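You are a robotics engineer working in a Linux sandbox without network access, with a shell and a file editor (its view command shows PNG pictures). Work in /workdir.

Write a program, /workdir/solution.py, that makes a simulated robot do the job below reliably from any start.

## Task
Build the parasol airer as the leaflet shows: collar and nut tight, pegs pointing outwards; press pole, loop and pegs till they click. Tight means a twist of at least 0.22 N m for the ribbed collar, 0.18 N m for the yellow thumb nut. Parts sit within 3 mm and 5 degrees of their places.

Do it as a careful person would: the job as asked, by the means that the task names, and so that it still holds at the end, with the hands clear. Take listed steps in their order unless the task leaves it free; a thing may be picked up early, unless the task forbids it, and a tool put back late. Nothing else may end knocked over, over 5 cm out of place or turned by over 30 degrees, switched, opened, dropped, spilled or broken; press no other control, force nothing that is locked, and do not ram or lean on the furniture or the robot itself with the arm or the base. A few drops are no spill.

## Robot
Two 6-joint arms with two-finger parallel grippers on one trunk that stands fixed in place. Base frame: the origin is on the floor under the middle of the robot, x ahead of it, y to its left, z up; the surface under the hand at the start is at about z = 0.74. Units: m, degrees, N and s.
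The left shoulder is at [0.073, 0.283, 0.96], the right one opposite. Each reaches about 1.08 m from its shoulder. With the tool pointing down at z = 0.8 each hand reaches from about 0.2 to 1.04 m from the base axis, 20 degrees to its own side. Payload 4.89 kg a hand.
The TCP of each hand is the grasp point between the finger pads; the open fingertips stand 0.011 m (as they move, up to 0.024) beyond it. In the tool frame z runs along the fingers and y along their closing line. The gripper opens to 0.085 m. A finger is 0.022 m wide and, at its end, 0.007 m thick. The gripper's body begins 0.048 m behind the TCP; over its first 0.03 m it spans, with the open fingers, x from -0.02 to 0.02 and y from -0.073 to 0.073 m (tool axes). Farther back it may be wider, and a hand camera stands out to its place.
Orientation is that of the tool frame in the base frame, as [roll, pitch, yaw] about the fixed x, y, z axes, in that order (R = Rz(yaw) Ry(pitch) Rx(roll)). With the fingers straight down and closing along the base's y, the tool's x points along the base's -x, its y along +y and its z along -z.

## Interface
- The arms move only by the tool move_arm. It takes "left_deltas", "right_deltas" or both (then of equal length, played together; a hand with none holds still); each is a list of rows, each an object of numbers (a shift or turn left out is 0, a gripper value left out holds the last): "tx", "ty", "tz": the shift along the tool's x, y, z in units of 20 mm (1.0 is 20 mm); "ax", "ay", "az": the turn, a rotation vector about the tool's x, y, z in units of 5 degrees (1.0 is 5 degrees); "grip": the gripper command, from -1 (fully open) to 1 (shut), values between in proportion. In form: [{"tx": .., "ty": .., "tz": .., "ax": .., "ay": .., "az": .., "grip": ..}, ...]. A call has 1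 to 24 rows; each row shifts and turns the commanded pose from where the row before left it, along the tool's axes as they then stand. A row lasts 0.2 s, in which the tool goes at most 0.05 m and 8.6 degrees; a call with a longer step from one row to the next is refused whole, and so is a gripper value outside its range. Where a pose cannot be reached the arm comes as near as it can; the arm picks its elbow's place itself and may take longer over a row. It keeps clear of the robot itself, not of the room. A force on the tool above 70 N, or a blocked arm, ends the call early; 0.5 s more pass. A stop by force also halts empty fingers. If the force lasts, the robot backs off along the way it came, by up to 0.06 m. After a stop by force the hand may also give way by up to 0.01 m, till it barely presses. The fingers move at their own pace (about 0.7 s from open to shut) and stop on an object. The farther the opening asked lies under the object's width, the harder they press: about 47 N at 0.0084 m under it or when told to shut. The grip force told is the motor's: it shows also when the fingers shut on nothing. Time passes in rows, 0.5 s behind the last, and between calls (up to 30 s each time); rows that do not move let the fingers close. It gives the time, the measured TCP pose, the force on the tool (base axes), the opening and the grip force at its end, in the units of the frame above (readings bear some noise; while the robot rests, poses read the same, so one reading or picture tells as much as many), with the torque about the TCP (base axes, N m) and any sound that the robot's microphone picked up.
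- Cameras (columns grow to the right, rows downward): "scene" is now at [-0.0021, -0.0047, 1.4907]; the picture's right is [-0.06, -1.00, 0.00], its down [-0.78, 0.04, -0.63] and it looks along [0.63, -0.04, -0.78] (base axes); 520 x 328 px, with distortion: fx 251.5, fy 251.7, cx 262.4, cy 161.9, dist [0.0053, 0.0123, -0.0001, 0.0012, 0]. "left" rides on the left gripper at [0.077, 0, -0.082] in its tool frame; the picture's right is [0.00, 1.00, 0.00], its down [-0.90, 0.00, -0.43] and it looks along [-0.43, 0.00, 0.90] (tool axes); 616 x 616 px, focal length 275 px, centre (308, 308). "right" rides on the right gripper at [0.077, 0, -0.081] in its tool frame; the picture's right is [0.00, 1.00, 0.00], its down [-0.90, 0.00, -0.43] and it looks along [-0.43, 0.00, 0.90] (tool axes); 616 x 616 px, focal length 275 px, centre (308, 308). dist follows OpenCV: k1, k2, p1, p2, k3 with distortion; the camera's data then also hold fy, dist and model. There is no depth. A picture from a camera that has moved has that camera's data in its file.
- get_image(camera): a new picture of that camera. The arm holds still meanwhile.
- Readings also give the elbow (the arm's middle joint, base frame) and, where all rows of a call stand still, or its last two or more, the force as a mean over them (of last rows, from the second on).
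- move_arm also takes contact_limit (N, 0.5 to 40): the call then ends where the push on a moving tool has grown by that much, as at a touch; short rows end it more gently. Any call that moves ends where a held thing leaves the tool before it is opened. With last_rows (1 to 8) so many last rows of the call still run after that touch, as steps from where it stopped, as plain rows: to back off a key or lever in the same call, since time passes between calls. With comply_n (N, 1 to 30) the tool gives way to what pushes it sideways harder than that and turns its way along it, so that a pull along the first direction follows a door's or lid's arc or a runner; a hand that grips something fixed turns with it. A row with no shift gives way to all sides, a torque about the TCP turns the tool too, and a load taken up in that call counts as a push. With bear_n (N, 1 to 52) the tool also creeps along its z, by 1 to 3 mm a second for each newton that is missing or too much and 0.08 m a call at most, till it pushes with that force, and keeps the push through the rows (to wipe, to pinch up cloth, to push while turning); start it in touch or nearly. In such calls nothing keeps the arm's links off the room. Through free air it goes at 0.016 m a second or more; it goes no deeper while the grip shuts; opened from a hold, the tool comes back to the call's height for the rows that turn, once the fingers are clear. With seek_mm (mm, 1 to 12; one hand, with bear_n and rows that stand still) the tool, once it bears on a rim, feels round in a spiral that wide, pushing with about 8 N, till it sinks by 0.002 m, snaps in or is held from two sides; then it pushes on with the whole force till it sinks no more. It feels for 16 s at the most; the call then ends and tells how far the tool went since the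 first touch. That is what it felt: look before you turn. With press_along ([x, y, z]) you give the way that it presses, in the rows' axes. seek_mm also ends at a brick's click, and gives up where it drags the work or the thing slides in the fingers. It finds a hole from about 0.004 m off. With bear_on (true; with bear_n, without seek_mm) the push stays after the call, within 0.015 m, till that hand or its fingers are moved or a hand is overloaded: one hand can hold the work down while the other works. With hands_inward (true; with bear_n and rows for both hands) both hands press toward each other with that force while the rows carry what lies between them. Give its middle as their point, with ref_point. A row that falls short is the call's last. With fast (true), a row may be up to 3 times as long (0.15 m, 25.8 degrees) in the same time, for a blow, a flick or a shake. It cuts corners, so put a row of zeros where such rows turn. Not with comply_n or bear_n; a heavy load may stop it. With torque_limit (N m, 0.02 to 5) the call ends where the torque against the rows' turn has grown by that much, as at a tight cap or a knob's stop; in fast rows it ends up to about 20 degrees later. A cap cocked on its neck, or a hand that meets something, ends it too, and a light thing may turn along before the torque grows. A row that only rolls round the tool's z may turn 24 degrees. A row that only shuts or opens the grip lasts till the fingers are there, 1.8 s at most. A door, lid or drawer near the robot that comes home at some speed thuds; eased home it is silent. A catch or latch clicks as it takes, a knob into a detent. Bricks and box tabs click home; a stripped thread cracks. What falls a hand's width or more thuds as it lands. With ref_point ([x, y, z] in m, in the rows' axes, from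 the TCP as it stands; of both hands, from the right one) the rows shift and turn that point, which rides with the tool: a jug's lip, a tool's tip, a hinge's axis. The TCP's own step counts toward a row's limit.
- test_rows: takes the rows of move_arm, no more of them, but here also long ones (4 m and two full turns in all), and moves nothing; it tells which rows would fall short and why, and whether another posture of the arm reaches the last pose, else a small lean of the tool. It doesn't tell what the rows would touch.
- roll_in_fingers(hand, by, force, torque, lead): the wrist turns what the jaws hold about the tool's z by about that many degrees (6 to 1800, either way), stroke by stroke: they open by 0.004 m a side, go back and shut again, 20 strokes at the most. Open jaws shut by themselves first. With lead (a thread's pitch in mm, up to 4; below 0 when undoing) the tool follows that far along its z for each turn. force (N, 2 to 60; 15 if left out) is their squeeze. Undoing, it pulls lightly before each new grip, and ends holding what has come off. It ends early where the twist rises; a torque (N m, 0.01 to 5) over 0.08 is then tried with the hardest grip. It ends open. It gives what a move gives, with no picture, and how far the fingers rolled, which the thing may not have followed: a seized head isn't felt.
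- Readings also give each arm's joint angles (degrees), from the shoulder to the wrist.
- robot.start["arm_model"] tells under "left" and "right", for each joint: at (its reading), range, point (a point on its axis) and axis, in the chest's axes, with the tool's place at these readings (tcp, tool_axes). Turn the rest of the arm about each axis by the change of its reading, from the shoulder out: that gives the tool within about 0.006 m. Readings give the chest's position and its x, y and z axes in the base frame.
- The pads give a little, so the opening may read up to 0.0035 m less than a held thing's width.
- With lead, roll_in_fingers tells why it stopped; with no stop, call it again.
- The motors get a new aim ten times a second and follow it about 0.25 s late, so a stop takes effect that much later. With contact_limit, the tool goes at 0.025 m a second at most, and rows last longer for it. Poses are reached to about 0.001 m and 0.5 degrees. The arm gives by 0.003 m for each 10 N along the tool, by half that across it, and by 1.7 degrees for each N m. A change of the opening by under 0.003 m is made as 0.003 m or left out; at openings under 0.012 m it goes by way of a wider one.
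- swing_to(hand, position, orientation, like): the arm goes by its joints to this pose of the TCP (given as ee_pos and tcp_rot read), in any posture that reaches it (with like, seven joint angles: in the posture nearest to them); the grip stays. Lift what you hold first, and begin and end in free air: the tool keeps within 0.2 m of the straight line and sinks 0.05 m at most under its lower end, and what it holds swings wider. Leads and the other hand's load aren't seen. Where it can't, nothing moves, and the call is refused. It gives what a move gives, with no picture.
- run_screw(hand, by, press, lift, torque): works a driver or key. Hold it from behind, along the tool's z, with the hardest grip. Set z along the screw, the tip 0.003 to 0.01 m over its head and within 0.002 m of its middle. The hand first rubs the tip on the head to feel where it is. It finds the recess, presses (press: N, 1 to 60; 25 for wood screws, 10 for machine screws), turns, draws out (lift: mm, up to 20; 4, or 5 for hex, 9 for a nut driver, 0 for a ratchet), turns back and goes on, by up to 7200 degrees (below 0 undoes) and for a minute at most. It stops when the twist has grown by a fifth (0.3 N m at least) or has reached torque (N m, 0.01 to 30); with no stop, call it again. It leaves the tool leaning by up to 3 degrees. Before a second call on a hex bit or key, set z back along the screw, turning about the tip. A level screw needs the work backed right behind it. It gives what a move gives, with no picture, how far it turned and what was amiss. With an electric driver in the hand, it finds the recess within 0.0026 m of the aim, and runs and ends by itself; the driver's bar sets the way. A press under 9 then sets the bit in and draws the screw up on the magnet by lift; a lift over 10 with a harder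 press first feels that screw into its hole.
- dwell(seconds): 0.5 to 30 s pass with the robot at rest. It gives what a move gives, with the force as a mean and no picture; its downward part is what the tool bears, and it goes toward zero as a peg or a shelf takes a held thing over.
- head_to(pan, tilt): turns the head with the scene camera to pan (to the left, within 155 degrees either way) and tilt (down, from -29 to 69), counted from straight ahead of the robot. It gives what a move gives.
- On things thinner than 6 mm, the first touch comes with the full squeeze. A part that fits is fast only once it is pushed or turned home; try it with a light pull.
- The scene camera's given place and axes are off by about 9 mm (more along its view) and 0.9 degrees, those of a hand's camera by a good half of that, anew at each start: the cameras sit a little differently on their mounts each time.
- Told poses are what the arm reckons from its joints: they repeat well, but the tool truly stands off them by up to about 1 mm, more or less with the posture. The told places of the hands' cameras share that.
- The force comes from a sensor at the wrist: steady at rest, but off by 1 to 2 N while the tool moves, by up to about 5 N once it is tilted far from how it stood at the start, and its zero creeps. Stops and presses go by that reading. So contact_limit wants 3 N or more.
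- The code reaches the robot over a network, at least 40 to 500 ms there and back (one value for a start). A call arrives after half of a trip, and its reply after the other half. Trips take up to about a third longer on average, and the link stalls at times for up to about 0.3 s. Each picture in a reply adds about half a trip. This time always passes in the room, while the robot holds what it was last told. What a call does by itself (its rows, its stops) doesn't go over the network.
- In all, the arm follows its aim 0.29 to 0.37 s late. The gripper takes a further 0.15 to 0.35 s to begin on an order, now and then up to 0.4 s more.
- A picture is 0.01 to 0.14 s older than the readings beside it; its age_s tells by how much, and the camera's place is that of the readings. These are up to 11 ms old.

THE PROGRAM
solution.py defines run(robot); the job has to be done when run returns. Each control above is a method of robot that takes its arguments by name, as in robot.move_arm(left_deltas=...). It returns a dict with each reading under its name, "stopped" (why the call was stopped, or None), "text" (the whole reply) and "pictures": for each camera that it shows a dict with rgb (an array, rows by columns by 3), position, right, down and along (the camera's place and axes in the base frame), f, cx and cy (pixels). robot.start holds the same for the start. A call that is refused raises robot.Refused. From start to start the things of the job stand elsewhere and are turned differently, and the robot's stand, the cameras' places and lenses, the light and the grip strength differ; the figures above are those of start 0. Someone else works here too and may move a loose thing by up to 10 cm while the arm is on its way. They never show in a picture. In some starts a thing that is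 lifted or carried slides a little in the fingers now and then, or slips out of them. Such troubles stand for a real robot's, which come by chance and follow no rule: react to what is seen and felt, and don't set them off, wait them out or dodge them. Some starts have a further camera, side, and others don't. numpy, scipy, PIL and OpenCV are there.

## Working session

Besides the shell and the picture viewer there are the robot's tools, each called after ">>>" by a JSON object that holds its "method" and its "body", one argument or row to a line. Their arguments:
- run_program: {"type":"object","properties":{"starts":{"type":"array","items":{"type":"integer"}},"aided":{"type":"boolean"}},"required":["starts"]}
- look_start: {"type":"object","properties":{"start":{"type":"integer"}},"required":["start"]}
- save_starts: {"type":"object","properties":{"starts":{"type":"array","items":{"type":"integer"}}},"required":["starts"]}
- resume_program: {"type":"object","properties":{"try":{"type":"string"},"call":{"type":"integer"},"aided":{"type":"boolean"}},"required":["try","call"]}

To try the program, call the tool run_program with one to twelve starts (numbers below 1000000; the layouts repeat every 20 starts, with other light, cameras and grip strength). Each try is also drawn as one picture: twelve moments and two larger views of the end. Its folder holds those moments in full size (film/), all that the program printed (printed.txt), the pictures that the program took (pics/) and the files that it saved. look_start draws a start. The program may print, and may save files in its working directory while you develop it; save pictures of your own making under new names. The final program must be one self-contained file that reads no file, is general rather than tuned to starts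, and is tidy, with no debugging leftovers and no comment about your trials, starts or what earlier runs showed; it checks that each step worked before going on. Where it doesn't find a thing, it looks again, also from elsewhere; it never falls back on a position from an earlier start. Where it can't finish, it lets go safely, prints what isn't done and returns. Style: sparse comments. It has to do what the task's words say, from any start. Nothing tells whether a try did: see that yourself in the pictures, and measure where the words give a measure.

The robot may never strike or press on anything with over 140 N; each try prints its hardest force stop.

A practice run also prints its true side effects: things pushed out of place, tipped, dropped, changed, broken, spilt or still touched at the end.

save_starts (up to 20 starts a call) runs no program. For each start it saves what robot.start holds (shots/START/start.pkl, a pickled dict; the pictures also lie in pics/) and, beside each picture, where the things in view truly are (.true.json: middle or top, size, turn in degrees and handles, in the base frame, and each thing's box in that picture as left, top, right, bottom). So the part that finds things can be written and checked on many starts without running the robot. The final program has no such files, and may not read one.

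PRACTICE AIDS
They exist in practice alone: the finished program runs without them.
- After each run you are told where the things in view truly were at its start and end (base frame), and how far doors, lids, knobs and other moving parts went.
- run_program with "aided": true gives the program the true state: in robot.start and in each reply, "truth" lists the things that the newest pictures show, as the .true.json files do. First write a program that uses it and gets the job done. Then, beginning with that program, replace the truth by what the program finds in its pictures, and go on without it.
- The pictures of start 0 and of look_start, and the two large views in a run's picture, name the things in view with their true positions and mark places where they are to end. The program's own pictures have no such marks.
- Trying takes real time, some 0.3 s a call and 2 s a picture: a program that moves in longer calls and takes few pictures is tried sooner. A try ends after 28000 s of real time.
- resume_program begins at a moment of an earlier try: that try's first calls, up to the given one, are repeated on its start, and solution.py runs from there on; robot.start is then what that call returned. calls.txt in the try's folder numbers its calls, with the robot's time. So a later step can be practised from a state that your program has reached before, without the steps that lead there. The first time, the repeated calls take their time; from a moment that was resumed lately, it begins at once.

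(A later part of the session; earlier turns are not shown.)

```bash
cd /workdir/dev; cat m6_move.py m7_survey.py m8_grasp.py
```

```text
from m5_find import *


# ---------------------------------------------------------------- moving the hands

class Trouble(Exception):
    """A step did not work out; it may be tried again."""


class Hand:
    CHAIN = np.vstack([np.linspace(*np.eye(6)[k:k + 2], n) for k, n in enumerate((4, 4, 5, 12, 12))])
    RADII = np.repeat((0.048, 0.058, 0.06, 0.058, 0.07), (4, 4, 5, 12, 12))

    def __init__(self, start, name):
        self.name, self.side = name, 1 if name == 'left' else -1
        self.arm = Kinematics(start['arm_model'][name], np.array(start['chest position']))
        self.offset, self.load = np.zeros(3), None
        self.read(start)
        self.aim = self.pose
        picture = start['pictures'][name]
        self.told = self.mount = inv(self.pose) @ frame(camera_axes(picture), picture['position'])

    def read(self, reply):
        R = Rotation.from_euler('xyz', reply[self.name + '_tcp_rot'], degrees=True).as_matrix()
        self.pose = frame(R, reply[self.name + '_ee_pos'] + self.offset)
        self.gap, self.squeeze = reply[self.name + '_finger_gap'], reply[self.name + '_grip_force']
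        self.force, self.moment = np.array(reply[self.name + '_ft_force']), np.array(reply[self.name + '_moment'])

    def body(self, T=None, gap=None):
        T = self.pose if T is None else T
        return [Thing('hand', T, gripper(self.gap if gap is None else gap)), Thing('hand', T, CAMERA_HOUSING)]

    def held(self, T=None):
        return [self.load.at((self.pose if T is None else T) @ self.load.pose)] if self.load else []

    def links(self, T):
        """Balls (x, y, z, radius) that cover the arm from the wrist to the shoulder; None where the arm cannot go."""
        q = self.arm.posture(T)
        if q is None:
            return None
        balls = self.CHAIN @ [apply(T, -0.16 * Z), q['w'], q['p5'], q['p4'], q['elbow'], self.arm.shoulder]
        tool = apply(T, [(0, 0, 0), (0, 0, -0.06), (0.03, 0, -0.12)])
        if np.min(norm(balls[13:, None] - tool) - self.RADII[13:, None]) < 0.085:
            return None
        return np.column_stack([balls, self.RADII])


class Room:
    """What a hand has to keep clear of."""
    FAR, GRID = 0.02, (280, 440, 130)
    BERTH = dict(leaflet=0.004, hand=0.004)

    def __init__(self, things, board, balls=np.zeros((0, 4))):
        self.board, self.balls = board, balls
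        parts = [lifted(apply(t.pose, t.shape.points), self.BERTH.get(t.kind, 0)) for t in things]
        self.points = np.float32(np.vstack(parts + [lifted(apply(board.pose, BOARD_EDGE), 0)]))
        self.tree, self.columns = cKDTree(self.points[::5, :3]), self.points[np.argsort(self.points[:, 1])].T.copy()
        self.filled = np.zeros(self.GRID, bool)
        self.filled.flat[self.cells(self.points[:, :3])] = True
        self.filled[[0, -1]] = self.filled[:, [0, -1]] = self.filled[..., -1] = False

    def cells(self, P):
        cells = ((P - np.float32(self.board.pose[:3, 3] - (0.35, 0.55, 0.02))) * 400).astype(np.int32)
        return np.ravel_multi_index(cells.T, self.GRID, mode='clip')

    def surely_blocks(self, T, gap):
        """A quick first test of a gripper's pose."""
        body = gripper(gap)
        if self.floor(apply(T, body.hull)) < 0.5 * MM:
            return True
        inside = np.vstack([body.points[::3] - 2 * MM * body.skin[::3, 3:], CAMERA_HOUSING.points[::3]])
        return self.filled.ravel()[self.cells(apply(T, inside))].any()

    def floor(self, P):
        local = apply(inv(self.board.pose), P)
        over = self.board.shape.distance(local * [1, 1, 0]) < 0.002
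        return np.min(local[:, 2] + np.where(over, 0, 9 * MM))

    def around(self, thing):
        """The points near a thing, in its own axes, and the berth that each wants."""
        corners, back = apply(thing.pose, thing.shape.hull), np.float32(inv(thing.pose))
        low, high = np.float32(corners.min(0) - self.FAR), np.float32(corners.max(0) + self.FAR)
        x, y, z, _ = near = self.columns[:, slice(*np.searchsorted(self.columns[1], (low[1], high[1])))]
        near = near[:, (x > low[0]) & (x < high[0]) & (z > low[2]) & (z < high[2])]
        P = back[:3, :3] @ near[:3] + back[:3, 3:]
        inside = np.all((P > thing.shape.hull.min(0)[:, None] - self.FAR) & (P < thing.shape.hull.max(0)[:, None] + self.FAR), 0)
        return P[:, inside].T, near[3, inside]

    def gap_to(self, thing):
        least = min(self.FAR, self.floor(apply(thing.pose, thing.shape.hull)))
        if np.all(self.tree.query(apply(thing.pose, thing.shape.centres), distance_upper_bound=0.3)[0] > thing.shape.radii + 0.035):
            return least
        P, berth = self.around(thing)
        if thing.kind == 'hand':
            berth = berth + 3 * MM * (P[:, 2] < -0.03)
        return np.min(thing.shape.distance(P) - berth, initial=least)

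    def clearance(self, hand, T, gap):
        balls = hand.links(T)
        if balls is None:
            return -1
        least = min(np.min(self.tree.query(balls[:, :3], distance_upper_bound=0.12)[0] - balls[:, 3]),
                    np.min(balls[:, 2] - balls[:, 3]) - self.board.pose[2, 3]) - 0.008
        own = np.vstack([balls, lifted(apply(T, [(0, 0, -0.02), (0, 0, -0.07), (0.05, 0, -0.1), (0, 0, -0.12)]), 0.06)])
        least = np.min(norm(own[:, None, :3] - self.balls[:, :3]) - own[:, None, 3] - self.balls[:, 3] - 0.015, initial=least)
        for thing in hand.body(T, gap):
            if least > -0.004:
                least = min(least, self.gap_to(thing))
        return least


class Route:
    """Finds free ways for a hand at an opening, with what it holds."""

    def __init__(self, hand, room, gap, load):
        self.hand, self.room, self.gap, self.load = hand, room, gap, load
        self.ends, self.known, self.berth = [], {}, 0.008
        self.random = np.random.default_rng(0)

    def gaps(self, T):
        return np.array([self.room.clearance(self.hand, T, self.gap),
                         self.room.gap_to(self.load.at(T @ self.load.pose)) if self.load else Room.FAR])

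    def free(self, A, B):
        """Whether the straight way is free; near its ends a way may be as tight as they are."""
        key = A.tobytes(), B.tobytes(), self.berth
            pose, length, degrees = self.hand.arm.between(A, B)
            s, span, free = 0, max(length + 0.15 * np.radians(degrees), 1e-6), True
            while free and s < 1:
                T = pose(s)
                need = np.min([np.maximum(at, -0.004) - 0.001 + 15 * self.berth * norm(T[:3, 3] - E[:3, 3]) for E, at in self.ends], 0)
                gaps = self.gaps(T)
                free, s = np.all(gaps >= np.minimum(need, self.berth)), s + max(gaps.min(), 0.004) / span
            self.known[key] = free

    def raised(self, T, z, back=0.0):
        T = T @ shift(0, 0, -back)
        return shift(0, 0, max(0, z - T[2, 3])) @ T

    def way_out(self, T):
        """Poses from T on, the last of them with open air above it."""
        sky, paths = self.room.board.pose[2, 3] + 0.3, [[T]]
        if self.free(T, self.raised(T, sky)):
            return [T]
        for _ in range(260):
            path = paths[int(len(paths) * self.random.random() ** 0.4)]
            A, size = path[-1], self.random.choice([0.006, 0.015, 0.03])
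            step = size * (self.random.normal(size=3) * [1, 1, 0.5] + 0.5 * Z - self.random.random() * A[:3, 2])
            B = shift(step) @ A @ frame(rotvec(self.random.normal(size=3) * size * self.random.choice([0, 5])))
            if self.free(A, B):
                paths.append(path + [B])
                if self.free(B, self.raised(B, sky)):
                    return paths[-1]
        return None

    def way_over(self, start, goal):
        ways = [[]]
        for z, back in itertools.product(min(start[2, 3], goal[2, 3]) + np.arange(0.03, 0.46, 0.035), (0, 0.05)):
            a, b = self.raised(start, z, back), self.raised(goal, z, back)
            ways += [[a], [b], [a, b], [a, pointing_down((a[:3, 3] + b[:3, 3]) / 2), b]]
            for _ in range(3):
                middle = self.hand.arm.between(a, b)[0](self.random.uniform(0.2, 0.8))
                ways.append([a, shift(self.random.uniform([-0.2, -0.2, 0], [0.08, 0.2, 0.05])) @ middle, b])
        for way in sorted(([start, *way, goal] for way in ways),
                          key=lambda w: sum(norm(b[:3, 3] - a[:3, 3]) + 0.02 for a, b in zip(w, w[1:]))):
            if all(self.free(a, b) for a, b in zip(way, way[1:])):
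                return way
        return None

    def leads_out(self, T):
        self.ends, self.berth = [(T, self.gaps(T))], 0.004
        return self.way_out(T) is not None

    def find(self, start, goal):
        """Waypoints from start to goal, or None."""
        self.ends = [(T, self.gaps(T)) for T in (start, goal)]
        if self.free(start, goal):
            return [goal]
        for self.berth in (0.008, 0.004, 0.004):
            out = self.way_out(start)
            back = out and self.way_out(goal)
            over = back and self.way_over(out[-1], back[-1])
            if over:
                way, k = out[:-1] + over + back[-2::-1], 0
                while k < len(way) - 2:
                    far = next(j for j in range(len(way) - 1, k, -1) if self.free(way[k], way[j]) or j == k + 1)
                    way, k = way[:k + 1] + way[far:], k + 1
                return way[1:]
        log('no route', [e[1] for e in self.ends], pr(start), pr(goal))
        return None


class Rig:
    """The robot's two hands and what they know of the table."""

    def __init__(self, robot):
        self.robot = robot
        self.left, self.right = self.hands = [Hand(robot.start, name) for name in ('left', 'right')]
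        self.board, self.fixed, self.loose, self.built = None, [], [], []

    def other(self, hand):
        return self.right if hand is self.left else self.left

    def things(self, *without):
        return [t for t in self.fixed + self.built + self.loose if t not in without]

    def room(self, hand, *without, alone=False):
        other = self.other(hand)
        if alone:
            return Room(self.things(*without), self.board)
        return Room(self.things(*without) + other.body() + other.held(), self.board, other.links(other.pose))

    def call(self, control, **arguments):
        try:
            reply = getattr(self.robot, control)(**arguments)
        except self.robot.Refused as refusal:
            raise Trouble(f'{control} was refused: {refusal}')
        for hand in self.hands:
            hand.read(reply)
        if 'left the tool' in (reply['stopped'] or ''):
            raise Trouble('the part slipped out of the fingers')
        return reply

    def play(self, tracks, gap=None, **options):
        """Runs the hands through lists of poses; returns the last reply."""
        count = max(map(len, tracks.values()))
        for k in range(0, count, 24):
            rows = {}
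            for hand, poses in tracks.items():
                part = (poses + poses[-1:] * count)[k:min(k + 24, count)]
                rows[hand.name + '_deltas'], hand.aim = rows_along(hand.aim, part), part[-1]
                if gap is not None and k == 0:
                    rows[hand.name + '_deltas'][0]['grip'] = float(np.clip(1 - 2 * gap / OPEN, -1, 1))
            reply = self.call('move_arm', **rows, **options)
            if reply['stopped'] or 'bear_n' in options:
                for hand in tracks:
                    self.rest(hand)
                break
        return reply

    def rest(self, hand):
        """Makes the pose that a hand has its commanded one."""
        self.call('swing_to', hand=hand.name, position=(hand.pose[:3, 3] - hand.offset).tolist(),
                  orientation=Rotation.from_matrix(hand.pose[:3, :3]).as_euler('xyz', degrees=True).tolist())
        hand.aim = hand.pose

    def track(self, hand, waypoints, step, degrees):
        poses, A = [], hand.aim if apart(hand.aim, hand.pose)[0] < 0.002 else hand.pose
        for B in waypoints:
            pose, length, spin = hand.arm.between(A, B)
            poses += [pose(s) for s in eased(max(length / step, spin / degrees))]
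            A = B
        return poses

    def line(self, hand, *waypoints, step=0.02, gap=None, **options):
        return self.play({hand: self.track(hand, waypoints, step, 8)}, gap, **options)

    def grip(self, hand, gap):
        return self.play({hand: [hand.aim]}, gap)

    def travel(self, hand, goal, gap=None, then=(), room=None):
        """Takes a hand to a pose by a free way, and on through the poses in then."""
        way = Route(hand, room or self.room(hand), gap or hand.gap, hand.load).find(hand.aim, goal)
        if way is None:
            raise Trouble(f'no free way for the {hand.name} hand')
        step, degrees = (0.045, 13) if hand.load else (0.07, 20)
        reply = self.play({hand: self.track(hand, [*way, *then], step, degrees)}, gap, fast=True)
        if reply['stopped'] or apart(hand.pose, [goal, *then][-1])[0] > 0.004:
            raise Trouble(f'the {hand.name} hand did not arrive: {reply["stopped"]}')

    def snap(self, hand):
        picture = self.robot.get_image(camera=hand.name)['pictures'][hand.name]
        tool = frame(camera_axes(picture) @ hand.told[:3, :3].T, hand.pose[:3, 3])
        view = View(picture, tool @ hand.mount, hand.body()[:1] + self.other(hand).body())
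        view.picture = picture
        if self.board:
            view.grey = grey_of(view, self.board)
        return view


def looking_at(hand, point, distance, yaw, slant):
    """The tool pose that puts the camera at a distance from a point, slant degrees off the vertical."""
    T = pointing_down((0, 0, 0), yaw, slant - 13.5)
    return shift(point + distance * apply(turn(Z, yaw) @ turn(Y, -slant), Z) - apply(T, hand.mount[:3, 3])) @ T
from m6_move import *


# ---------------------------------------------------------------- getting to know the table

LEVEL = 0.749
KIT = dict(peg=6, arm=6, dish=1, hub=1, disc=1, nut=1, gasket=1, collar=1, loop=1, pole=1)
ROUND_VIEWS = ((0, 3), (-75, 28), (-145, 26), (0, 30), (75, 28), (145, 26))


class Survey(Rig):
    def survey(self):
        """Finds the board, corrects both hand cameras, and finds the parts."""
        picture = self.robot.start['pictures']['scene']
        rough = find_board(View(picture, frame(camera_axes(picture), picture['position'])), LEVEL)[1]
        views = {hand: [] for hand in self.hands}
        for yaw, slant in ROUND_VIEWS:
            goals = {h: looking_at(h, apply(rough, (-0.03, h.side * 0.23, 0)), 0.32, yaw, slant) for h in self.hands}
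            self.play({h: self.track(h, [goals[h]], 0.09, 22) for h in self.hands}, fast=True)
            for hand in self.hands:
                views[hand].append(self.snap(hand))
        places = [self.correct(hand, views[hand], rough) for hand in self.hands]
        origin = self.left.arm.between(*places)[0](0.5)
        self.board = Thing('board', origin)
        for hand, place in zip(self.hands, places):
            hand.offset = origin[:3, 3] - place[:3, 3]
            hand.pose, hand.aim = shift(hand.offset) @ hand.pose, shift(hand.offset) @ hand.aim
            for view in views[hand]:
                view.pose = origin @ inv(place) @ view.pose
                view.grey = grey_of(view, self.board)
        self.built, self.fixed = [Thing('foot', origin)], [Thing('racks', origin)]
        both = views[self.left] + views[self.right]
        self.fixed.append(find_leaflet(both, self.board, self.things()))
        for kind, count in KIT.items():
            side = dict(peg=1, arm=1, pole=0).get(kind, -1)
            low, high = origin[:3, 3] + [(-0.27, -0.47 if side < 0 else -0.13, -0.014), (0.2, 0.47 if side > 0 else 0.13, 0.1)]
            self.loose += find(views[self.left if side > 0 else self.right] if side else both, kind, count, low, high, self.things(), self.board)
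        return views

    def correct(self, hand, views, rough):
        """Corrects a hand camera's mount from its views; returns where they put the board."""
        pads = Thing('pads', np.eye(4), pad_edges(hand.gap))
        mean = dict(views[0].picture, rgb=np.uint8(np.mean([v.rgb for v in views], 0)))
        mount = place_on_fingers(mean, hand.mount, pads)
        for view in views:
            view.pose = view.pose @ inv(hand.mount) @ mount
        foot = fit(views, Thing('foot', rough), slack((20, 20, 3), 0.01), searches=4)
        board = fit(views, Thing('board', foot.pose), slack((4, 4, 2), (0.01, 0.01, 3)), [foot], pivot=foot.middle, searches=3)
        change, move = calibrate(views, View(mean, mount), pads, [Thing(kind, board.pose) for kind in ('foot', 'racks', 'board')])
        hand.mount = mount @ change
        return move @ board.pose
from m7_survey import *


# ---------------------------------------------------------------- ways to hold the parts

class Grasp:
    """The tool's pose in a part's axes, the part's width there, and what speaks against holding it so."""

    def __init__(self, pose, width, cost):
        self.pose, self.width, self.cost, self.clear = pose, width, cost, None

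    def spares(self, shape):
        """Whether the pads alone touch the part."""
        if self.clear is None:
            P = apply(inv(self.pose), shape.points)
            self.clear = min(gripper(min(self.width + gap, OPEN)).distance(P).min() for gap in (0.005, 0.016)) > 1.5 * MM
        return self.clear


def pinches(points, closing, width, depths, tilts=(0,), spins=(0,), cost=lambda point, tilt, camera: 0):
    """Grasps from above whose fingertips pass a point by a depth (mm), the approach tilted about the closing line."""
    grasps = []
    for point, tilt, depth, side, spin in itertools.product(points, tilts, depths, (1, -1), spins):
        z = rotvec(closing * np.radians(tilt)) @ -Z
        pose = axes(z, side * closing, np.array(point) * MM + z * (depth * MM - fingertip(width * MM)))
        grasps.append(Grasp(turn(Z, spin) @ pose, width * MM, 0.15 * depths.index(depth) + cost(point, tilt, pose[:3, 0])))
        grasps[-1].clear = True
    return grasps


def across(width, height, depths, step=15):
    return pinches([(0, 0, height / 2)], Y, width, depths, spins=range(0, 180, step))


TILTS = (0, 20, -20, 40, -40)
FITTING = dict(
    dish=pinches([(0, 69.4, 12)], Y, 3.6, (6, 3), spins=range(0, 360, 15)),
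    gasket=across(57.4, 4.7, (4.5, 1.2)), collar=across(58.5, 15.8, (5, 2)), hub=across(57.4, 22.2, (3, 0), 10),
    disc=across(57, 8.8, (3.4, 2)), nut=across(28.6, 14, (4.5, 2)),
    pole=pinches([(0, 0, z) for z in (60, 75, 90, 105)], X, 16, (6, 3, 0), (45, -45, 55, -55), (0, 60, 120),
                 lambda point, tilt, camera: abs(point[2] - 100) / 40),
    arm=pinches([(x, 0, 5.75) for x in range(14, 95, 8)], Y, 10, (7, 4, 2), TILTS,
                cost=lambda point, tilt, camera: abs(point[0] - 18) / 40 + abs(tilt) / 60 + 0.8 * (camera[0] > 0)),
    peg=pinches([(3, 0, 6)], Y, 13.6, (4.5, 3), TILTS, cost=lambda point, tilt, camera: abs(tilt) / 60 + 0.5 * (camera[0] > 0)),
    loop=pinches([(0, 0, 29.5)], Y, 5.8, (12, 8, 4), TILTS[:3], cost=lambda point, tilt, camera: abs(tilt) / 15))


def found_grasps(thing):
    """Grasps on a part as it lies, wherever two opposite faces of it can meet the pads."""
    shape, upward, grasps = thing.shape, thing.pose[2, :3], []
    spins = (0, 90) if thing.kind in ('arm', 'peg') else (0, 60, 120) if thing.kind == 'pole' else range(0, 180, 30)
    for face, skew, tilt in itertools.product([Z] + [turn(Z, spin)[:3, 0] for spin in spins], (0, 13, -13, 26, -26), TILTS + (55, -55)):
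        level = unit(cross(face, upward))
        closing = rotvec(level * np.radians(skew)) @ face
        if abs(face @ upward) > 0.9 or abs(closing @ upward) > 0.6:
            continue
        T = axes(rotvec(closing * np.radians(tilt)) @ cross(closing, level), closing)
        Q = np.column_stack([shape.points @ T[:3, :3], shape.skin[:, 3:] @ face])
        for x in np.arange(Q[:, 0].min() - 0.004, Q[:, 0].max() + 0.006, 0.005):
            slab = Q[np.abs(Q[:, 0] - x) < 0.011]
            for tip in slab[:, 2].min() + np.array([5, 7.5, 10, 13, 17]) * MM:
                q = slab[slab[:, 2] < tip]
                low, high = q[:, 1].min(), q[:, 1].max()
                q = q[q[:, 2] < tip - MM]
                a, b = q[(q[:, 1] < low + MM) & (q[:, 3] < -0.85), 0], q[(q[:, 1] > high - MM) & (q[:, 3] > 0.85), 0]
                touch, width = min(len(a), len(b)) * shape.spacing ** 2, high - low
                if touch > 20 and 0.003 < width < 0.078 and max(a.min(), b.min()) < min(a.max(), b.max()) + 0.1 * width:
                    pose = T @ shift(x, (low + high) / 2, tip - fingertip(width))
                    cost = abs(skew) / 30 + max(0, 1 - touch / 130) + 0.8 * (width > 0.07)
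                    grasps += [Grasp(pose @ turn(Z, side), width, cost) for side in (0, 180)]
    return grasps


BACK_OFF = 0.05
PLAY_IN, PLAY_OUT = (16, 11, 7), (10, 6)


def awkwardness(hand, T):
    q = hand.arm.posture(T)
    if q is None:
        return np.inf
    return (angle(T[:3, 2], -Z) / 50) ** 2 + 0.3 * (q['roll'] / 150) ** 4 + 0.3 * ((q['bend'] - 90) / 60) ** 4 + 0.5 * (q['pitch'] / 100) ** 4


class Hold:
    """A hand with a grasp on a part that is at a pose in a room; its opening is known once it has been checked."""

    def __init__(self, hand, grasp, part, room, plays, cost=0.0, rise=0.0):
        self.hand, self.grasp, self.part, self.room, self.plays, self.rise = hand, grasp, part, room, plays, rise
        self.tool, self.opening, self.checked = part.pose @ grasp.pose, None, False
        self.cost = cost + awkwardness(hand, self.tool)

    def check(self):
        """Finds the widest opening that leaves room about the fingers, and adds a cost for tightness."""
        if not self.checked:
            self.checked, best = True, np.inf
            shut = self.room.clearance(self.hand, self.tool, self.grasp.width) if self.grasp.spares(self.part.shape) else 0
            if self.rise and shut > 0.7 * MM:
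                shut = min(shut, *(self.room.clearance(self.hand, shift(0, 0, self.rise * k) @ self.tool, self.grasp.width) for k in (0.5, 1)))
            for k, play in enumerate(self.plays):
                gap, least = min(self.grasp.width + play * MM, OPEN), shut
                for back in (0, 0.012, 0.03, BACK_OFF):
                    if least > 0.7 * MM:
                        least = min(least, self.room.clearance(self.hand, self.tool @ shift(0, 0, -back), gap))
                cost = 0.3 * k + 0.3 * max(0, 3 - least / MM)
                if least > 0.7 * MM and cost < best:
                    self.opening, best = gap, cost
                if best <= 0.3 * (k + 1):
                    break
            self.cost += best
        return self.cost < np.inf

    def load(self):
        return self.part.at(inv(self.grasp.pose))

    def lift(self):
        """The pose to which the part is raised straight, before it is carried off."""
        if self.rise:
            return shift(0, 0, self.rise) @ self.tool
        T, need = self.tool, min(self.room.clearance(self.hand, self.tool, self.grasp.width), 0.003)
        for k in range(1, 9):
            higher = shift(0, 0, 0.004 * k) @ self.tool
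            if self.room.clearance(self.hand, higher, self.grasp.width) < need:
                break
            T = higher
        return T

    def is_reachable(self):
        """Whether the hand can get there and away again."""
        if not (Route(self.hand, self.room, self.opening, None).leads_out(self.tool @ shift(0, 0, -BACK_OFF))
                and Route(self.hand, self.room, self.grasp.width, self.load()).leads_out(self.lift())):
            self.cost = np.inf
        return self.cost < np.inf


def best_holds(holds, count, patience=200):
    good = []
    for hold in sorted((h for h in holds if h.cost < np.inf), key=lambda h: h.cost)[:patience]:
        if len(good) >= count and hold.cost > sorted(h.cost for h in good)[count - 1]:
            break
        if hold.check():
            good.append(hold)
    return sorted(good, key=lambda h: h.cost)[:count]


def first_reachable(holds):
    return next((hold for hold in best_holds(holds, 6) if hold.is_reachable()), None)


def pick_holds(hands, thing, room, grasps):
    centre = thing.shape.points.mean(0)
    grasps = [g for g in grasps if g.clear is not False and thing.pose[2, :3] @ g.pose[:3, 2] < -0.4]
    grasps = [g for g in grasps if not room.surely_blocks(thing.pose @ g.pose, min(g.width + 0.007, OPEN))]
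    return [Hold(hand, g, thing, room, PLAY_IN, g.cost + 3 * max(0, -hand.side * thing.middle[1] - 0.05) + 8 * norm(g.pose[:3, 3] - centre))
            for hand in hands for g in grasps]


def grips_agree(giving, taking, spare=0.014):
    """Whether a second hand can come to its grasp and the first can let go, without touching each other."""
    if angle(giving.pose[:3, 2], taking.pose[:3, 2]) < 60:
        return False
    bodies = [Thing('hand', giving.pose, shape) for shape in (gripper(giving.width + spare), gripper(giving.width), CAMERA_HOUSING)]
    for back, shape in itertools.product((0, 0.025), (gripper(taking.width + spare), gripper(taking.width), CAMERA_HOUSING)):
        P = apply(taking.pose @ shift(0, 0, -back), shape.points[::3])
        if min(body.distance(P).min() for body in bodies) < 0.005:
            return False
    return True


def meetings(giver, giving, taker, taking, spots):
    """Poses of a part in the air for passing it from hand to hand, the easiest first."""
    across = (giving.pose[:3, 2] - taking.pose[:3, 2]) * taker.side
    middle = (giving.pose[:3, 3] + taking.pose[:3, 3]) / 2
    down = giving.pose[:3, 2] + taking.pose[:3, 2] + 1e-3 * giving.pose[:3, 0]
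    found, level = [], axes(-Z, Y) @ inv(axes(down, across, middle))
    for yaw, spin in itertools.product((0, 25, -25, 50, -50), range(0, 360, 20)):
        turned = turn(Z, yaw) @ turn(Y, spin) @ level
        if max(turned[2, :3] @ g.pose[:3, 2] for g in (giving, taking)) < 0.1:
            for cost, spot in spots:
                part = shift(spot) @ turned
                found.append((cost + awkwardness(giver, part @ giving.pose) + awkwardness(taker, part @ taking.pose), part))
    return [pair for pair in sorted(found, key=lambda pair: pair[0]) if pair[0] < np.inf]
```

```bash
cd /workdir/dev; cat m9_handle.py mA_carry.py mB_build.py x_dev.py e5.py mock.py mk.sh lg.sh
```

```text
from m8_grasp import *


# ---------------------------------------------------------------- planning how to take a part

def cheapest(options):
    return sorted((o for o in options if o[0] < np.inf), key=lambda o: o[0])


def varied(holds):
    """The best few of the holds at each place on the part."""
    places = {}
    for hold in holds:
        places.setdefault(tuple(np.round(hold.grasp.pose[:3, 3] / 0.02)), []).append(hold)
    return [hold for group in places.values() for hold in best_holds(group, 2, 20)]


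class Planner(Survey):
    def picks(self, thing, also=(), without=(), fitting=False):
        thing.grasps = thing.grasps or ([] if fitting else found_grasps(thing))
        room = Room(self.things(thing, *without) + list(also), self.board)
        return pick_holds(self.hands, thing, room, FITTING[thing.kind] + ([] if fitting or thing.kind == 'dish' else thing.grasps))

    def fits(self, goals):
        room = Room(self.things(), self.board)
        return [Hold(hand, g, goal, room, PLAY_OUT, g.cost + goal.cost, goal.hover)
                for hand in self.hands for goal in goals for g in FITTING[goal.kind]]

    def plan(self, things, goals):
        """The holds in turn that bring one of the things to one of the goals most easily, or None."""
        fitting, fits, others = [p for thing in things for p in self.picks(thing, fitting=True)], self.fits(goals), None
        for _ in range(5):
            cost, way = self.direct(fitting, fits)
            if cost > 4.5:
                others = others or [self.picks(thing) for thing in things]
                good = [p for holds in others for hand in self.hands for p in varied([h for h in holds if h.hand is hand])]
                way = self.passed(good, fits, cost) or way
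            if way is None or (way[0].is_reachable() and way[-1].is_reachable()):
                return way
        return None

    def direct(self, picks, fits):
        alike, best = {}, (np.inf, None)
        for f in fits:
            alike.setdefault((f.hand, f.grasp), []).append(f)
        for cost, p, f in cheapest((p.cost + f.cost, p, f) for p in picks for f in alike.get((p.hand, p.grasp), ()))[:1500]:
            if cost > best[0]:
                break
            if p.check() and f.check():
                best = min(best, (p.cost + f.cost + apart(p.tool, f.tool)[1] / 900, [p, f]), key=lambda way: way[0])
        return best

    def passed(self, picks, fits, limit=np.inf):
        """The best way that passes the part from one hand to the other, if it costs less than limit."""
        best, agree, met = None, {}, {}
        for cost, p, f in cheapest((p.cost + f.cost + 1.5, p, f) for p in picks for f in fits if f.hand is not p.hand)[:8000]:
            if cost > limit or len(met) > 25:
                break
            if (p.grasp, f.grasp) not in agree:
                agree[p.grasp, f.grasp] = grips_agree(p.grasp, f.grasp)
            if agree[p.grasp, f.grasp] and f.check() and p.cost + f.cost + 1.5 < limit:
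                if (p, f.grasp) not in met:
                    met[p, f.grasp] = self.meeting(p, f)
                if met[p, f.grasp]:
                    best, limit = [p, *met[p, f.grasp], f], p.cost + f.cost + 1.5
        return best

    def meeting(self, giving, taking):
        room = giving.room
        spots = [(4 * z + 0.3 * (y < 0), apply(self.board.pose, (-0.06, y, z))) for y in (0.24, -0.24) for z in (0.1, 0.15, 0.2, 0.27)]
        for _, pose in meetings(giving.hand, giving.grasp, taking.hand, taking.grasp, spots)[:80]:
            give, take = holds = [Hold(h.hand, h.grasp, giving.part.at(pose), room, ()) for h in (giving, taking)]
            if room.gap_to(give.part) > 0.015 and all(room.clearance(h.hand, h.tool @ shift(0, 0, -back), h.grasp.width + 0.014) > 0.012
                                                      for h in holds for back in (0, BACK_OFF)):
                a, b = give.hand.links(give.tool), take.hand.links(take.tool)
                if np.min(norm(a[:, None, :3] - b[:, :3]) - a[:, None, 3] - b[:, 3]) > 0.04:
                    give.opening, take.opening = (h.grasp.width + 0.014 for h in holds)
                    return holds
        return None

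    def resting_place(self, hand, grasp, thing):
        """A hold that lays a part down where there is most room about it."""
        room = Room(self.things(thing), self.board)
        spots = apply(self.board.pose, lifted(np.mgrid[-0.15:0.08:0.02, -0.34:0.35:0.02].reshape(2, -1).T, 0))
        flat = cKDTree(room.points[::5, :2])
        space = np.minimum(flat.query(spots[:, :2])[0], norm(spots - self.board.pose[:3, 3]) - 0.15)
        space = np.minimum(space, 0.07) - [0.03 * any(h.arm.posture(pointing_down(p + (0.04, 0, 0.06))) is None for h in self.hands) for p in spots]
        rests, odds = resting(thing.shape)
        attitude = frame(thing.pose[:3, :3]) @ shift(-thing.shape.middle)
        ways = [(0.01 * angle(T[2, :3], attitude[2, :3]), T) for T in rests[odds > 0.04]]
        ways.append((3, shift(0, 0, -apply(attitude, thing.shape.hull)[:, 2].min()) @ attitude))
        holds = []
        for k, (cost, T), yaw in itertools.product(np.argsort(0.02 * norm(spots[:, :2] - (0.3, 0)) - space)[:12:2], ways, range(0, 360, 30)):
            part = thing.at(shift(spots[k] + 2 * MM * Z) @ turn(Z, yaw) @ T)
            if part.pose[2, :3] @ grasp.pose[:3, 2] < -0.4:
                near = flat.query(apply(part.pose, part.shape.points[::40])[:, :2])[0].min()
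                holds.append(Hold(hand, grasp, part, room, PLAY_IN, cost - 40 * min(near, 0.05) if near > 0.008 else np.inf))
        return first_reachable(holds)

    def aside(self, thing):
        """The holds that take a thing and lay it down elsewhere, or None."""
        for pick in best_holds(self.picks(thing), 5):
            lay = pick.is_reachable() and self.resting_place(pick.hand, pick.grasp, thing)
            if lay:
                return pick, lay
        return None
from m9_handle import *


# ---------------------------------------------------------------- picking, passing and laying down

class Handling(Planner):
    def close_on(self, hold):
        hand, kind = hold.hand, hold.part.kind
        self.grip(hand, 0.056 if kind == 'gasket' else 0)
        if not max(0.002, hold.grasp.width - 0.007) < hand.gap < hold.grasp.width + 0.005:
            self.grip(hand, hold.opening)
            raise Trouble(f'the fingers did not close on the {kind}')
        hand.load = hold.load()

    def approach(self, hand, T):
        """Goes to a grasp from behind, feeling for what may be in the way."""
        if self.play({hand: self.track(hand, [T @ shift(0, 0, -0.018)], 0.012, 8) + [T @ shift(0, 0, -k * 0.003) for k in range(5, -1, -1)]},
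                     contact_limit=10)['stopped'] and apart(hand.pose, T)[0] > 0.003:
            self.line(hand, T @ shift(0, 0, -BACK_OFF))
            raise Trouble('the fingers met something on their way in')

    def pick(self, hold):
        hand, thing = hold.hand, hold.part
        self.make_room(hand, hold.tool, hold.tool @ shift(0, 0, -BACK_OFF))
        self.travel(hand, hold.tool @ shift(0, 0, -BACK_OFF), hold.opening)
        self.doubt = thing
        view, others = self.snap(hand), self.things(thing)
        seen = judge([view], fit([view], thing, slack((1.5, 1.5, 0.3), (1, 1, 3)), others), others)
        log('pre', thing.kind, difference(thing.pose, seen.pose, self.board.pose, thing.middle), '%.2f %.2f %.0f' % (seen.support, seen.tint, seen.seen))
        draw(self, 'pre_' + thing.kind, view, [seen])
        contact = apply(hold.tool, fingertip(hold.grasp.width) * Z)
        change = apply(seen.pose @ inv(thing.pose), contact) - contact
        if seen.seen > 40 and (seen.support < 0.33 or norm(change) > 0.004 or apart(seen.pose, thing.pose)[1] > 8):
            raise Trouble(f'the {thing.kind} is not where it was')
        self.approach(hand, shift(change) @ hold.tool)
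        self.close_on(hold)
        self.loose.remove(thing)
        self.line(hand, hold.lift() @ inv(hold.tool) @ hand.aim, step=0.012)

    def see_load(self, hand, views, others=(), loose=1):
        """The held part as the views show it."""
        held = hand.held()[0]
        pivot = apply(hand.pose, (fingertip(hand.gap) - 0.007) * Z)
        seen = fit(views, held, slack((2, 0.4, 1), (1.5, 4, 1.5), hand.pose) * loose, others, pivot=pivot, searches=2 + (loose > 1))
        log('held', held.kind, difference(held.pose, seen.pose, hand.pose, pivot), '%.2f %.0f' % (seen.support, seen.seen))
        hand.load = seen.at(inv(hand.pose) @ seen.pose)
        return seen

    def hand_over(self, give, take):
        giver, taker = give.hand, take.hand
        self.make_room(giver, give.tool)
        self.travel(giver, give.tool)
        views = [self.snap(giver)]
        seen = self.see_load(giver, views, loose=2)
        self.travel(taker, seen.pose @ take.grasp.pose @ shift(0, 0, -0.04), take.opening)
        views.append(self.snap(taker))
        views[0].blockers = giver.body()[:1]
        both = fit(views, seen, slack(1, 2))
        again = fit(views[1:], both, slack(0.8, 0.5))
        log('taker sees', difference(seen.pose, both.pose, taker.pose, taker.pose[:3, 3]), difference(both.pose, again.pose, taker.pose, taker.pose[:3, 3]), '%.2f' % again.support)
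        draw(self, 'give', views[0], [seen]), draw(self, 'take', views[1], [again])
        self.approach(taker, again.pose @ take.grasp.pose)
        self.close_on(take)
        giver.load = None
        self.grip(giver, give.opening)
        self.line(giver, giver.aim @ shift(0, 0, -BACK_OFF))

    def make_room(self, hand, *poses):
        """Parks the other hand as far out as these poses of a hand need."""
        idle = self.other(hand)
        for out in (0.42, 0.52, 0.62, 0.7):
            goal = pointing_down(apply(self.board.pose, (-0.1, idle.side * out, 0.27)))
            room = Room(idle.body(goal), self.board, idle.links(goal))
            if not any(-1 < room.clearance(hand, shift(0, 0, z) @ T, OPEN) < 0.019 for T in poses for z in (0.07, 0.14, 0.22)):
                break
        if apart(idle.aim, goal)[0] > 0.01:
            self.travel(idle, goal)

    def lay_down(self, hold):
        hand, thing = hold.hand, hold.part
        self.make_room(hand, hold.tool)
        self.travel(hand, hold.lift())
        self.line(hand, hold.tool, step=0.01, contact_limit=8)
        hand.load = None
        self.grip(hand, hold.opening)
        self.loose.append(thing)
        self.line(hand, hand.aim @ shift(0, 0, -BACK_OFF))

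    def fetch(self, holds):
        log('plan', holds[0].part.kind, rel(self, holds[0].part.pose), ' | '.join('%s %.2f w%.0f o%.0f %s' % (h.hand.name, h.cost, h.grasp.width * 1000, h.opening * 1000, rel(self, h.tool)) for h in holds))
        self.pick(holds[0])
        if len(holds) > 2:
            self.hand_over(*holds[1:3])
        return holds[-1]
from mA_carry import *


# ---------------------------------------------------------------- putting the airer together

def up(mm):
    return shift(0, 0, mm * MM)


class Joint:
    """How a part goes onto its host (mm): seat and turn step on it, the height where they first meet, and what to look at."""

    def __init__(self, host, seat, step, lead, hover, mark, near):
        self.host, self.seat, self.step, self.lead, self.hover = host, seat, step, lead, hover
        self.mark, self.near = np.array(mark) * MM, near * MM


JOINTS = dict(
    dish=Joint('foot', up(17.5), 15, 30, 45, (0, 0, 47), 80),
    gasket=Joint('foot', up(21.3), 15, 26, 40, (0, 0, 47), 30),
    collar=Joint('foot', up(26), 15, 21, 35, (0, 0, 47), 30),
    pole=Joint('foot', up(17.5) @ turn(Z, 30), 60, 30, 44, (0, 0, 47), 23),
    hub=Joint('pole', up(136.3), 60, 24, 78, (0, 0, 165), 50),
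    arm=Joint('hub', up(22.2) @ shift(0.01925, 0, 0), 60, 17, 28, (0, 0, 22), 40),
    disc=Joint('pole', up(170), 15, 35, 45, (0, 0, 185), 50),
    nut=Joint('pole', up(179), 15, 26, 36, (0, 0, 190), 30),
    loop=Joint('pole', up(195), 60, 10, 24, (0, 0, 195), 20),
    peg=Joint('arm', up(11.5) @ shift(0.108, 0, 0), 360, 9.5, 22, (108, 0, 12), 35))


class Place(Thing):
    """A part as it is to sit on its host."""

    def __init__(self, kind, pose, host):
        super().__init__(kind, pose)
        self.host, self.hover, self.cost = host, JOINTS[kind].hover * MM, 0.0


class Airer(Handling):
    def fitted(self, kind):
        return [t for t in self.built if t.kind == kind]

    def places(self, kind):
        """The free places for a kind of part; those that would overhang the racks cost most."""
        joint = JOINTS[kind]
        places = [Place(kind, host.pose @ turn(Z, spin) @ joint.seat, host) for host in self.fitted(joint.host) for spin in range(0, 360, joint.step)]
        for place in places:
            place.cost = 5 * (place.middle - self.board.pose[:3, 3]) @ (-0.4, 1, 0) + 0.7 if KIT[kind] > 1 else 0
        return [place for place in places if all(norm(t.middle - place.middle) > 0.03 for t in self.fitted(kind))]

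    def hover(self, hold):
        """Holds the part over its place and looks at both; returns the place as it is seen."""
        hand, host, joint = hold.hand, hold.part.host, JOINTS[hold.part.kind]
        self.make_room(hand, hold.tool)
        self.travel(hand, up(joint.hover) @ hold.part.pose @ inv(hand.load.pose))
        view, mark = self.snap(hand), apply(host.pose, joint.mark)
        held = self.see_load(hand, [view], self.things())
        spread = slack((1.5, 1.5, 0.3), (0.2, 0.2, 2.5 if joint.step == 60 else 0.1))
        seen = fit([view], host, spread, self.things(host) + [held], pivot=mark, near=joint.near)
        log('goal', difference(host.pose, seen.pose, self.board.pose, mark), '%.2f %.0f' % (seen.support, seen.seen))
        draw(self, 'hover_' + held.kind, view, [held, seen], box=(*view.project(hold.part.pose[:3, 3] + (joint.hover + joint.lead) / 2 * MM * Z), 90))
        return seen.pose @ inv(host.pose) @ hold.part.pose

    def height(self, hand, goal):
        return (hand.held()[0].pose[2, 3] - goal[2, 3]) / MM

    def lower(self, hand, goal, limit=7, end=-5):
        """Lowers the part onto its place until it bears on something; returns how high it still is."""
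        T, joint = goal @ inv(hand.load.pose), JOINTS[hand.load.kind]
        self.line(hand, up(joint.hover - 5) @ T, step=0.01)
        heights = [joint.hover - 5]
        while heights[-1] > end:
            heights.append(heights[-1] - (2 if heights[-1] < joint.lead + 3 else 4))
        self.play({hand: [up(z) @ T for z in heights[1:]]}, contact_limit=limit)
        log('lowered to %.1f' % self.height(hand, goal))
        return self.height(hand, goal)

    def seek(self, hand, goal, reach=2.5):
        self.play({hand: [hand.aim] * 2}, bear_n=10, seek_mm=reach, press_along=(-hand.aim[2, :3]).tolist())
        log('sought to %.1f' % self.height(hand, goal), v1((hand.held()[0].pose - goal)[:2, 3], 1000))
        return self.height(hand, goal)

    def press(self, hand, limit):
        """Pushes straight down, harder step by step, until there is a click; says whether there was."""
        start, free = hand.aim, hand.force[2]
        for depth in range(3, 33, 3):
            if 'snap' in self.play({hand: [up(1.5 - depth) @ start, up(-depth) @ start]})['text']:
                return True
            if hand.force[2] - free > limit:
                break
        return False

    def screw(self, hand, pitch, twist):
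        for _ in range(5):
            reply = self.call('roll_in_fingers', hand=hand.name, by=1500, lead=pitch, torque=0.07, force=20)
            self.rest(hand)
            if 'stopped' in reply['text']:
                break
        if hand.arm.solve(hand.pose)['roll'] < -100:
            self.line(hand, hand.aim @ turn(Z, -60))
        free = hand.moment[2]
        self.grip(hand, 0)
        for _ in range(20):
            self.play({hand: [hand.aim @ turn(Z, 3)]})
            log('twist %.2f' % (hand.moment[2] - free))
            if hand.moment[2] - free > twist:
                return

    def let_go(self, hold, pose):
        hand = hold.hand
        thing, hand.load = hand.load.at(pose), None
        self.grip(hand, hold.opening)
        self.built.append(thing)
        self.line(hand, hand.pose @ shift(0, 0, -BACK_OFF))
        view = self.snap(hand)
        seen = fit([view], thing, slack(1, 1.5), self.things(thing))
        log('after', thing.kind, rel(self, seen.pose), '%.2f' % seen.support)
        draw(self, 'after_' + thing.kind, view, [seen])
        return seen
import pickle,os,time,traceback
np.set_printoptions(precision=2,suppress=True,linewidth=170)
cv2.setNumThreads(1)
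LOG=[None]
def log(*a):
    if LOG[0] is None: LOG[0]=open('log.txt','a')
    print(*a,file=LOG[0],flush=True)
def v1(v,k=1,n=1): return '('+' '.join('%.*f'%(n,x*k) for x in v)+')'
class Spy:
    """counts calls and logs replies"""
    def __init__(s,robot,n=0): s.r=robot; s.start=robot.start; s.Refused=robot.Refused; s.n=n; s.job=None; s.last=robot.start
    def __getattr__(s,name):
        def f(**kw):
            try: r=getattr(s.r,name)(**kw)
            except s.Refused as e:
                log('REFUSED',name,e); raise
            s.n+=1
            if name not in('get_image','test_rows'):
                s.last=r
                o=' '.join('%s=%s'%(k,np.round(v,3) if not isinstance(v,(str,bool)) else v) for k,v in kw.items() if not k.endswith('_deltas') and k not in('hand','fast')); hs=[k[:-7] for k in kw if k.endswith('_deltas')] or [kw.get('hand')]
                out=''
                for h in hs:
                    if h and s.job:
                        H=getattr(s.job,h); T=frame(Rotation.from_euler('xyz',r[h+'_tcp_rot'],degrees=True).as_matrix(),r[h+'_ee_pos']+H.offset)
                        O=s.job.board.pose[:3,3] if s.job.board else 0
                        out+=' %s p%s e%s %.1f F%s M%s g%.1f/%.0f'%(h[0].upper(),v1(T[:3,3]-O,1000),v1((T-H.aim)[:3,3],1000),apart(T,H.aim)[1],v1(r[h+'_ft_force'],1,0),v1(r[h+'_moment'],1,2),r[h+'_finger_gap']*1000,r[h+'_grip_force'])
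                        if name=='move_arm' and not r['stopped'] and 'bear_n' not in kw and apart(T,H.aim)[0]>.003 and hasattr(s.r,'test_rows'):
                            out+=' J%s TEST %s'%(r[h+'_joint angles'],s.r.test_rows(**{h+'_deltas':rows_along(T,[H.aim])})['text'][:300]); s.n+=1
                extra=[l.replace('the force on the tool changed by as much as was asked; the commanded pose now lies on the row\'s line, as far along as the tool got','TOUCH').replace('stopped in ','') for l in r['text'].split('\n') if l.strip() and not l.startswith(('t:','left_','right_','chest','head pan')) and 'joints allow' not in l]
                log('#%d t%.0f %s %s%s %s'%(s.n,r['t'],name if name!='move_arm' else 'n%d'%len(kw[hs[0]+'_deltas']),o,out,' | '.join(extra)))
            return r
        return f
def pr(T): return '%s %s'%(v1(T[:3,3],1000),v1(Rotation.from_matrix(T[:3,:3]).as_euler('xyz',degrees=True)))
def rel(job,T): return pr(inv(job.board.pose)@T)
class Pick(pickle.Pickler):
    def persistent_id(s,o):
        if type(o).__name__=='Shape':
            for k,v in SHAPES.items():
                if v is o: return ('S',k)
            for k,v in GRIPPERS.items():
                if v is o: return ('G',k)
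            if o is CAMERA_HOUSING: return ('C',0)
        if isinstance(o,Spy): return ('R',0)
        if isinstance(o,type) and o.__name__ in globals() and globals()[o.__name__] is o and o.__name__[0].isupper() and o.__name__ not in('Rotation',): return ('T',o.__name__)
    def reducer_override(s,o):
        if type(o).__name__=='View': o.maps={}
        return NotImplemented
class Unpick(pickle.Unpickler):
    def persistent_load(s,p): return dict(S=lambda k:SHAPES[k],G=lambda k:gripper(k*MM),C=lambda k:CAMERA_HOUSING,R=lambda k:None,T=lambda k:globals().get(k,Survey))[p[0]](p[1])
def checkpoint(job,name):
    with open('ck_%s.pkl'%name,'wb') as f: Pick(f).dump((job,job.robot.n))
    log('== checkpoint',name,'call',job.robot.n)
def restore(robot,path,cls=None):
    job,n=Unpick(open(path,'rb')).load()
    if cls: job.__class__=cls
    job.robot=Spy(robot,n); job.robot.job=job
    for h in job.hands:
        p=h.pose; h.read(robot.start)
        if apart(p,h.pose)[0]>.001: log('restored',h.name,(h.pose-p)[:3,3]*1000)
    return job
def fresh(robot,cls):
    spy=Spy(robot); job=cls(spy); spy.job=job; return job
def keep(name,obj):
    with open(name+'.pkl','wb') as f: Pick(f).dump(obj)
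def fetch(path): return Unpick(open(path,'rb')).load()
def overlay(view,things,size=440,pad=12,blockers=(),box=None):
    pts=[]
    for t in things:
        eye=apply(inv(t.pose),view.eye); P,_,_=t.shape.contour(eye); P=apply(t.pose,P[~t.shape.hides(P,eye)])
        P=P[view.shows(P,[b for b in [*things,*blockers] if b is not t])]; pts.append(view.project(P))
    A=np.vstack(pts+[np.zeros((0,2))])
    if box is None and not len(A): box=(308,308,308)
    if box is None: c=(A.min(0)+A.max(0))/2; r=(A.max(0)-A.min(0)).max()/2+pad
    else: c,r=np.array(box[:2]),box[2]
    k=size/(2*r)
    im=cv2.warpAffine(view.rgb,np.array([[k,0,size/2-k*c[0]],[0,k,size/2-k*c[1]]]),(size,size),flags=cv2.INTER_CUBIC)
    for i,uv in enumerate(pts):
        for p in (uv-c)*k+size/2: cv2.circle(im,(int(round(p[0])),int(round(p[1]))),1 if k>2.0 else 0,[(0,220,0),(255,0,0),(0,0,255),(200,0,200),(0,160,160),(255,128,0)][i%6],-1)
    return np.ascontiguousarray(im[::-1,::-1])
def draw(job,name,view,things,**kw):
    im=overlay(view,things,**kw); name='%03d_%s'%(job.robot.n,name)
    cv2.putText(im,name,(3,14),0,.5,(255,255,0),2); cv2.putText(im,name,(3,14),0,.5,(0,0,0),1)
    cv2.imwrite('o_%s.jpg'%name,im[...,::-1])
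def guarded(f):
    def run(robot):
        try: f(robot)
        except Exception as e:
            log(traceback.format_exc()[-900:]); print('EXC',repr(e)[:100])
    return run

def difference(a, b, basis, point):
    C = frame(basis[:3, :3], point)
    return pr(inv(C) @ b @ inv(a) @ C)


def put(s,kind,**kw):
    way=s.plan([t for t in s.loose if t.kind==kind],s.places(kind)); hold=s.fetch(way)
    goal=s.hover(hold); left=s.lower(hold.hand,goal,**kw)
    if left>JOINTS[kind].lead-6: left=s.seek(hold.hand,goal)
    return hold,goal,left
@guarded
def run(robot):
    s=restore(robot,'/workdir/runs/017_start9/ck_arm3.pkl',Airer); R=s.right
    for k in range(4,6):
        hold,goal,left=put(s,'arm'); assert left<4
        s.let_go(hold,goal)
        checkpoint(s,'arm%d'%k)
    hold,goal,left=put(s,'disc',end=-8)
    s.let_go(hold,goal)
    checkpoint(s,'disc')
    hold,goal,left=put(s,'nut',end=-3)
    checkpoint(s,'nut0')
"""python3 mock.py CHECKPOINT : runs ../solution.py against a kinematic stand-in (fits return their prior)"""
import os,sys; os.environ['OMP_NUM_THREADS']='1'; os.environ['OPENBLAS_NUM_THREADS']='1'
G={'__name__':'sol'}; exec(compile(open('/workdir/solution.py').read(),'solution.py','exec'),G); globals().update({k:v for k,v in G.items() if k!='__name__'})
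class Mock:
    class Refused(Exception): pass
    def __init__(s,job):
        s.job=job; s.T={h.name:shift(-h.offset)@h.pose for h in job.hands}; s.gap={h.name:h.gap for h in job.hands}; s.t=0; s.start=s.reply(); s.rows=0
    def reply(s,text=''):
        r=dict(t=s.t,stopped=None,text=text)
        for h,T in s.T.items(): r.update({h+'_ee_pos':list(T[:3,3]),h+'_tcp_rot':list(Rotation.from_matrix(T[:3,:3]).as_euler('xyz',degrees=True)),h+'_finger_gap':s.gap[h],h+'_grip_force':30,h+'_ft_force':[0,0,0],h+"_moment":[0,0,0],h+"_joint angles":[0]*7})
        return r
    def move_arm(s,**kw):
        text=''
        for h in s.T:
            rows=kw.get(h+'_deltas',[]); assert len(rows)<=24; k=3 if kw.get('fast') else 1
            if kw.get('contact_limit')==7 and len(rows)>3: rows=rows[:-1]
            for r in rows:
                d=np.array([r.get(k,0) for k in('tx','ty','tz')])*.02; a=np.array([r.get(k,0) for k in('ax','ay','az')])*5
                assert norm(d)<=.05*k and (norm(a)<=8.6*k or (norm(a[:2])<1e-6 and abs(a[2])<=24)),(d,a)
                s.T[h]=s.T[h]@frame(rotvec(np.radians(a)),d); s.t+=.2
                if 'grip' in r: s.gap[h]=(1-r['grip'])/2*.085
        s.t+=.8
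        text='heard: snap'
        r=s.reply(text)
        if kw.get('contact_limit')==7 and len(kw.get('left_deltas',kw.get('right_deltas')))>3: r['stopped']='touch'
        return r
    def roll_in_fingers(s,**kw): return s.reply('stopped')
    def dwell(s,**kw): return s.reply()
    def swing_to(s,**kw): return s.reply()
    def get_image(s,camera):
        H=getattr(s.job,camera); C=s.T[camera]@H.told
        return dict(pictures={camera:dict(rgb=np.full((616,616,3),128,np.uint8),f=274.8,cx=308,cy=308,position=C[:3,3],right=C[:3,0],down=C[:3,1],along=C[:3,2])})
def nofit(views,thing,*a,**k):
    t=thing.at(thing.pose); t.support,t.seen=.6,200; return t
def nojudge(views,t,b): t.tint,t.merit=.8,.55; return t
def install(job=None):
    G['fit']=nofit; G['judge']=nojudge; G['draw']=lambda *a,**k:None; G['checkpoint']=lambda *a:None
    real=G['Handling'].close_on
    def close_on(self,hold,*a):
        g=self.grip
        self.grip=lambda hand,gap,**k:g(hand,hold.grasp.width)
        try: return real(self,hold,*a)
        finally: del self.grip
    G['Handling'].close_on=close_on
if __name__=='__main__':
    os.chdir('/tmp'); open('log.txt','w').close(); install()
    def restore(robot,path,cls=None):
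        job,n=Unpick(open(path,'rb')).load(); job.__class__=cls; job.robot=Spy(Mock(job),n); job.robot.job=job; return job
    G['restore']=restore
    t=time.time(); G['run'](None); print('mock ok %.0fs'%(time.time()-t))
#!/bin/bash
# usage: mk.sh extra1.py extra2.py ...  -> solution.py from all m*.py modules plus the extras
cd /workdir/dev
for f in m[1-9]_*.py mA_*.py mB_*.py mC_*.py "$@"; do [ -f $f ] && grep -v -E '^from (m[0-9A-Z]|x_)[a-z_0-9]* import' $f; done > ../solution.py
python3 -m py_compile ../solution.py
#!/bin/bash
# lg.sh RUN : log without plain free moves
cat /workdir/runs/$1*/log.txt | grep -v -E '^#[0-9]+ t[0-9]+ n[0-9]+  [LR] .* F\(-?[0-3] -?[0-3] -?[0-3]\) M\([^)]*\) g[0-9./]+ $' | grep -v -E 'swing_to|^pre |^== ' | sed -E 's/ J\[.*reach//; s/^(plan [a-z]+) .*/\1/' | cut -c1-${2:-330}
```

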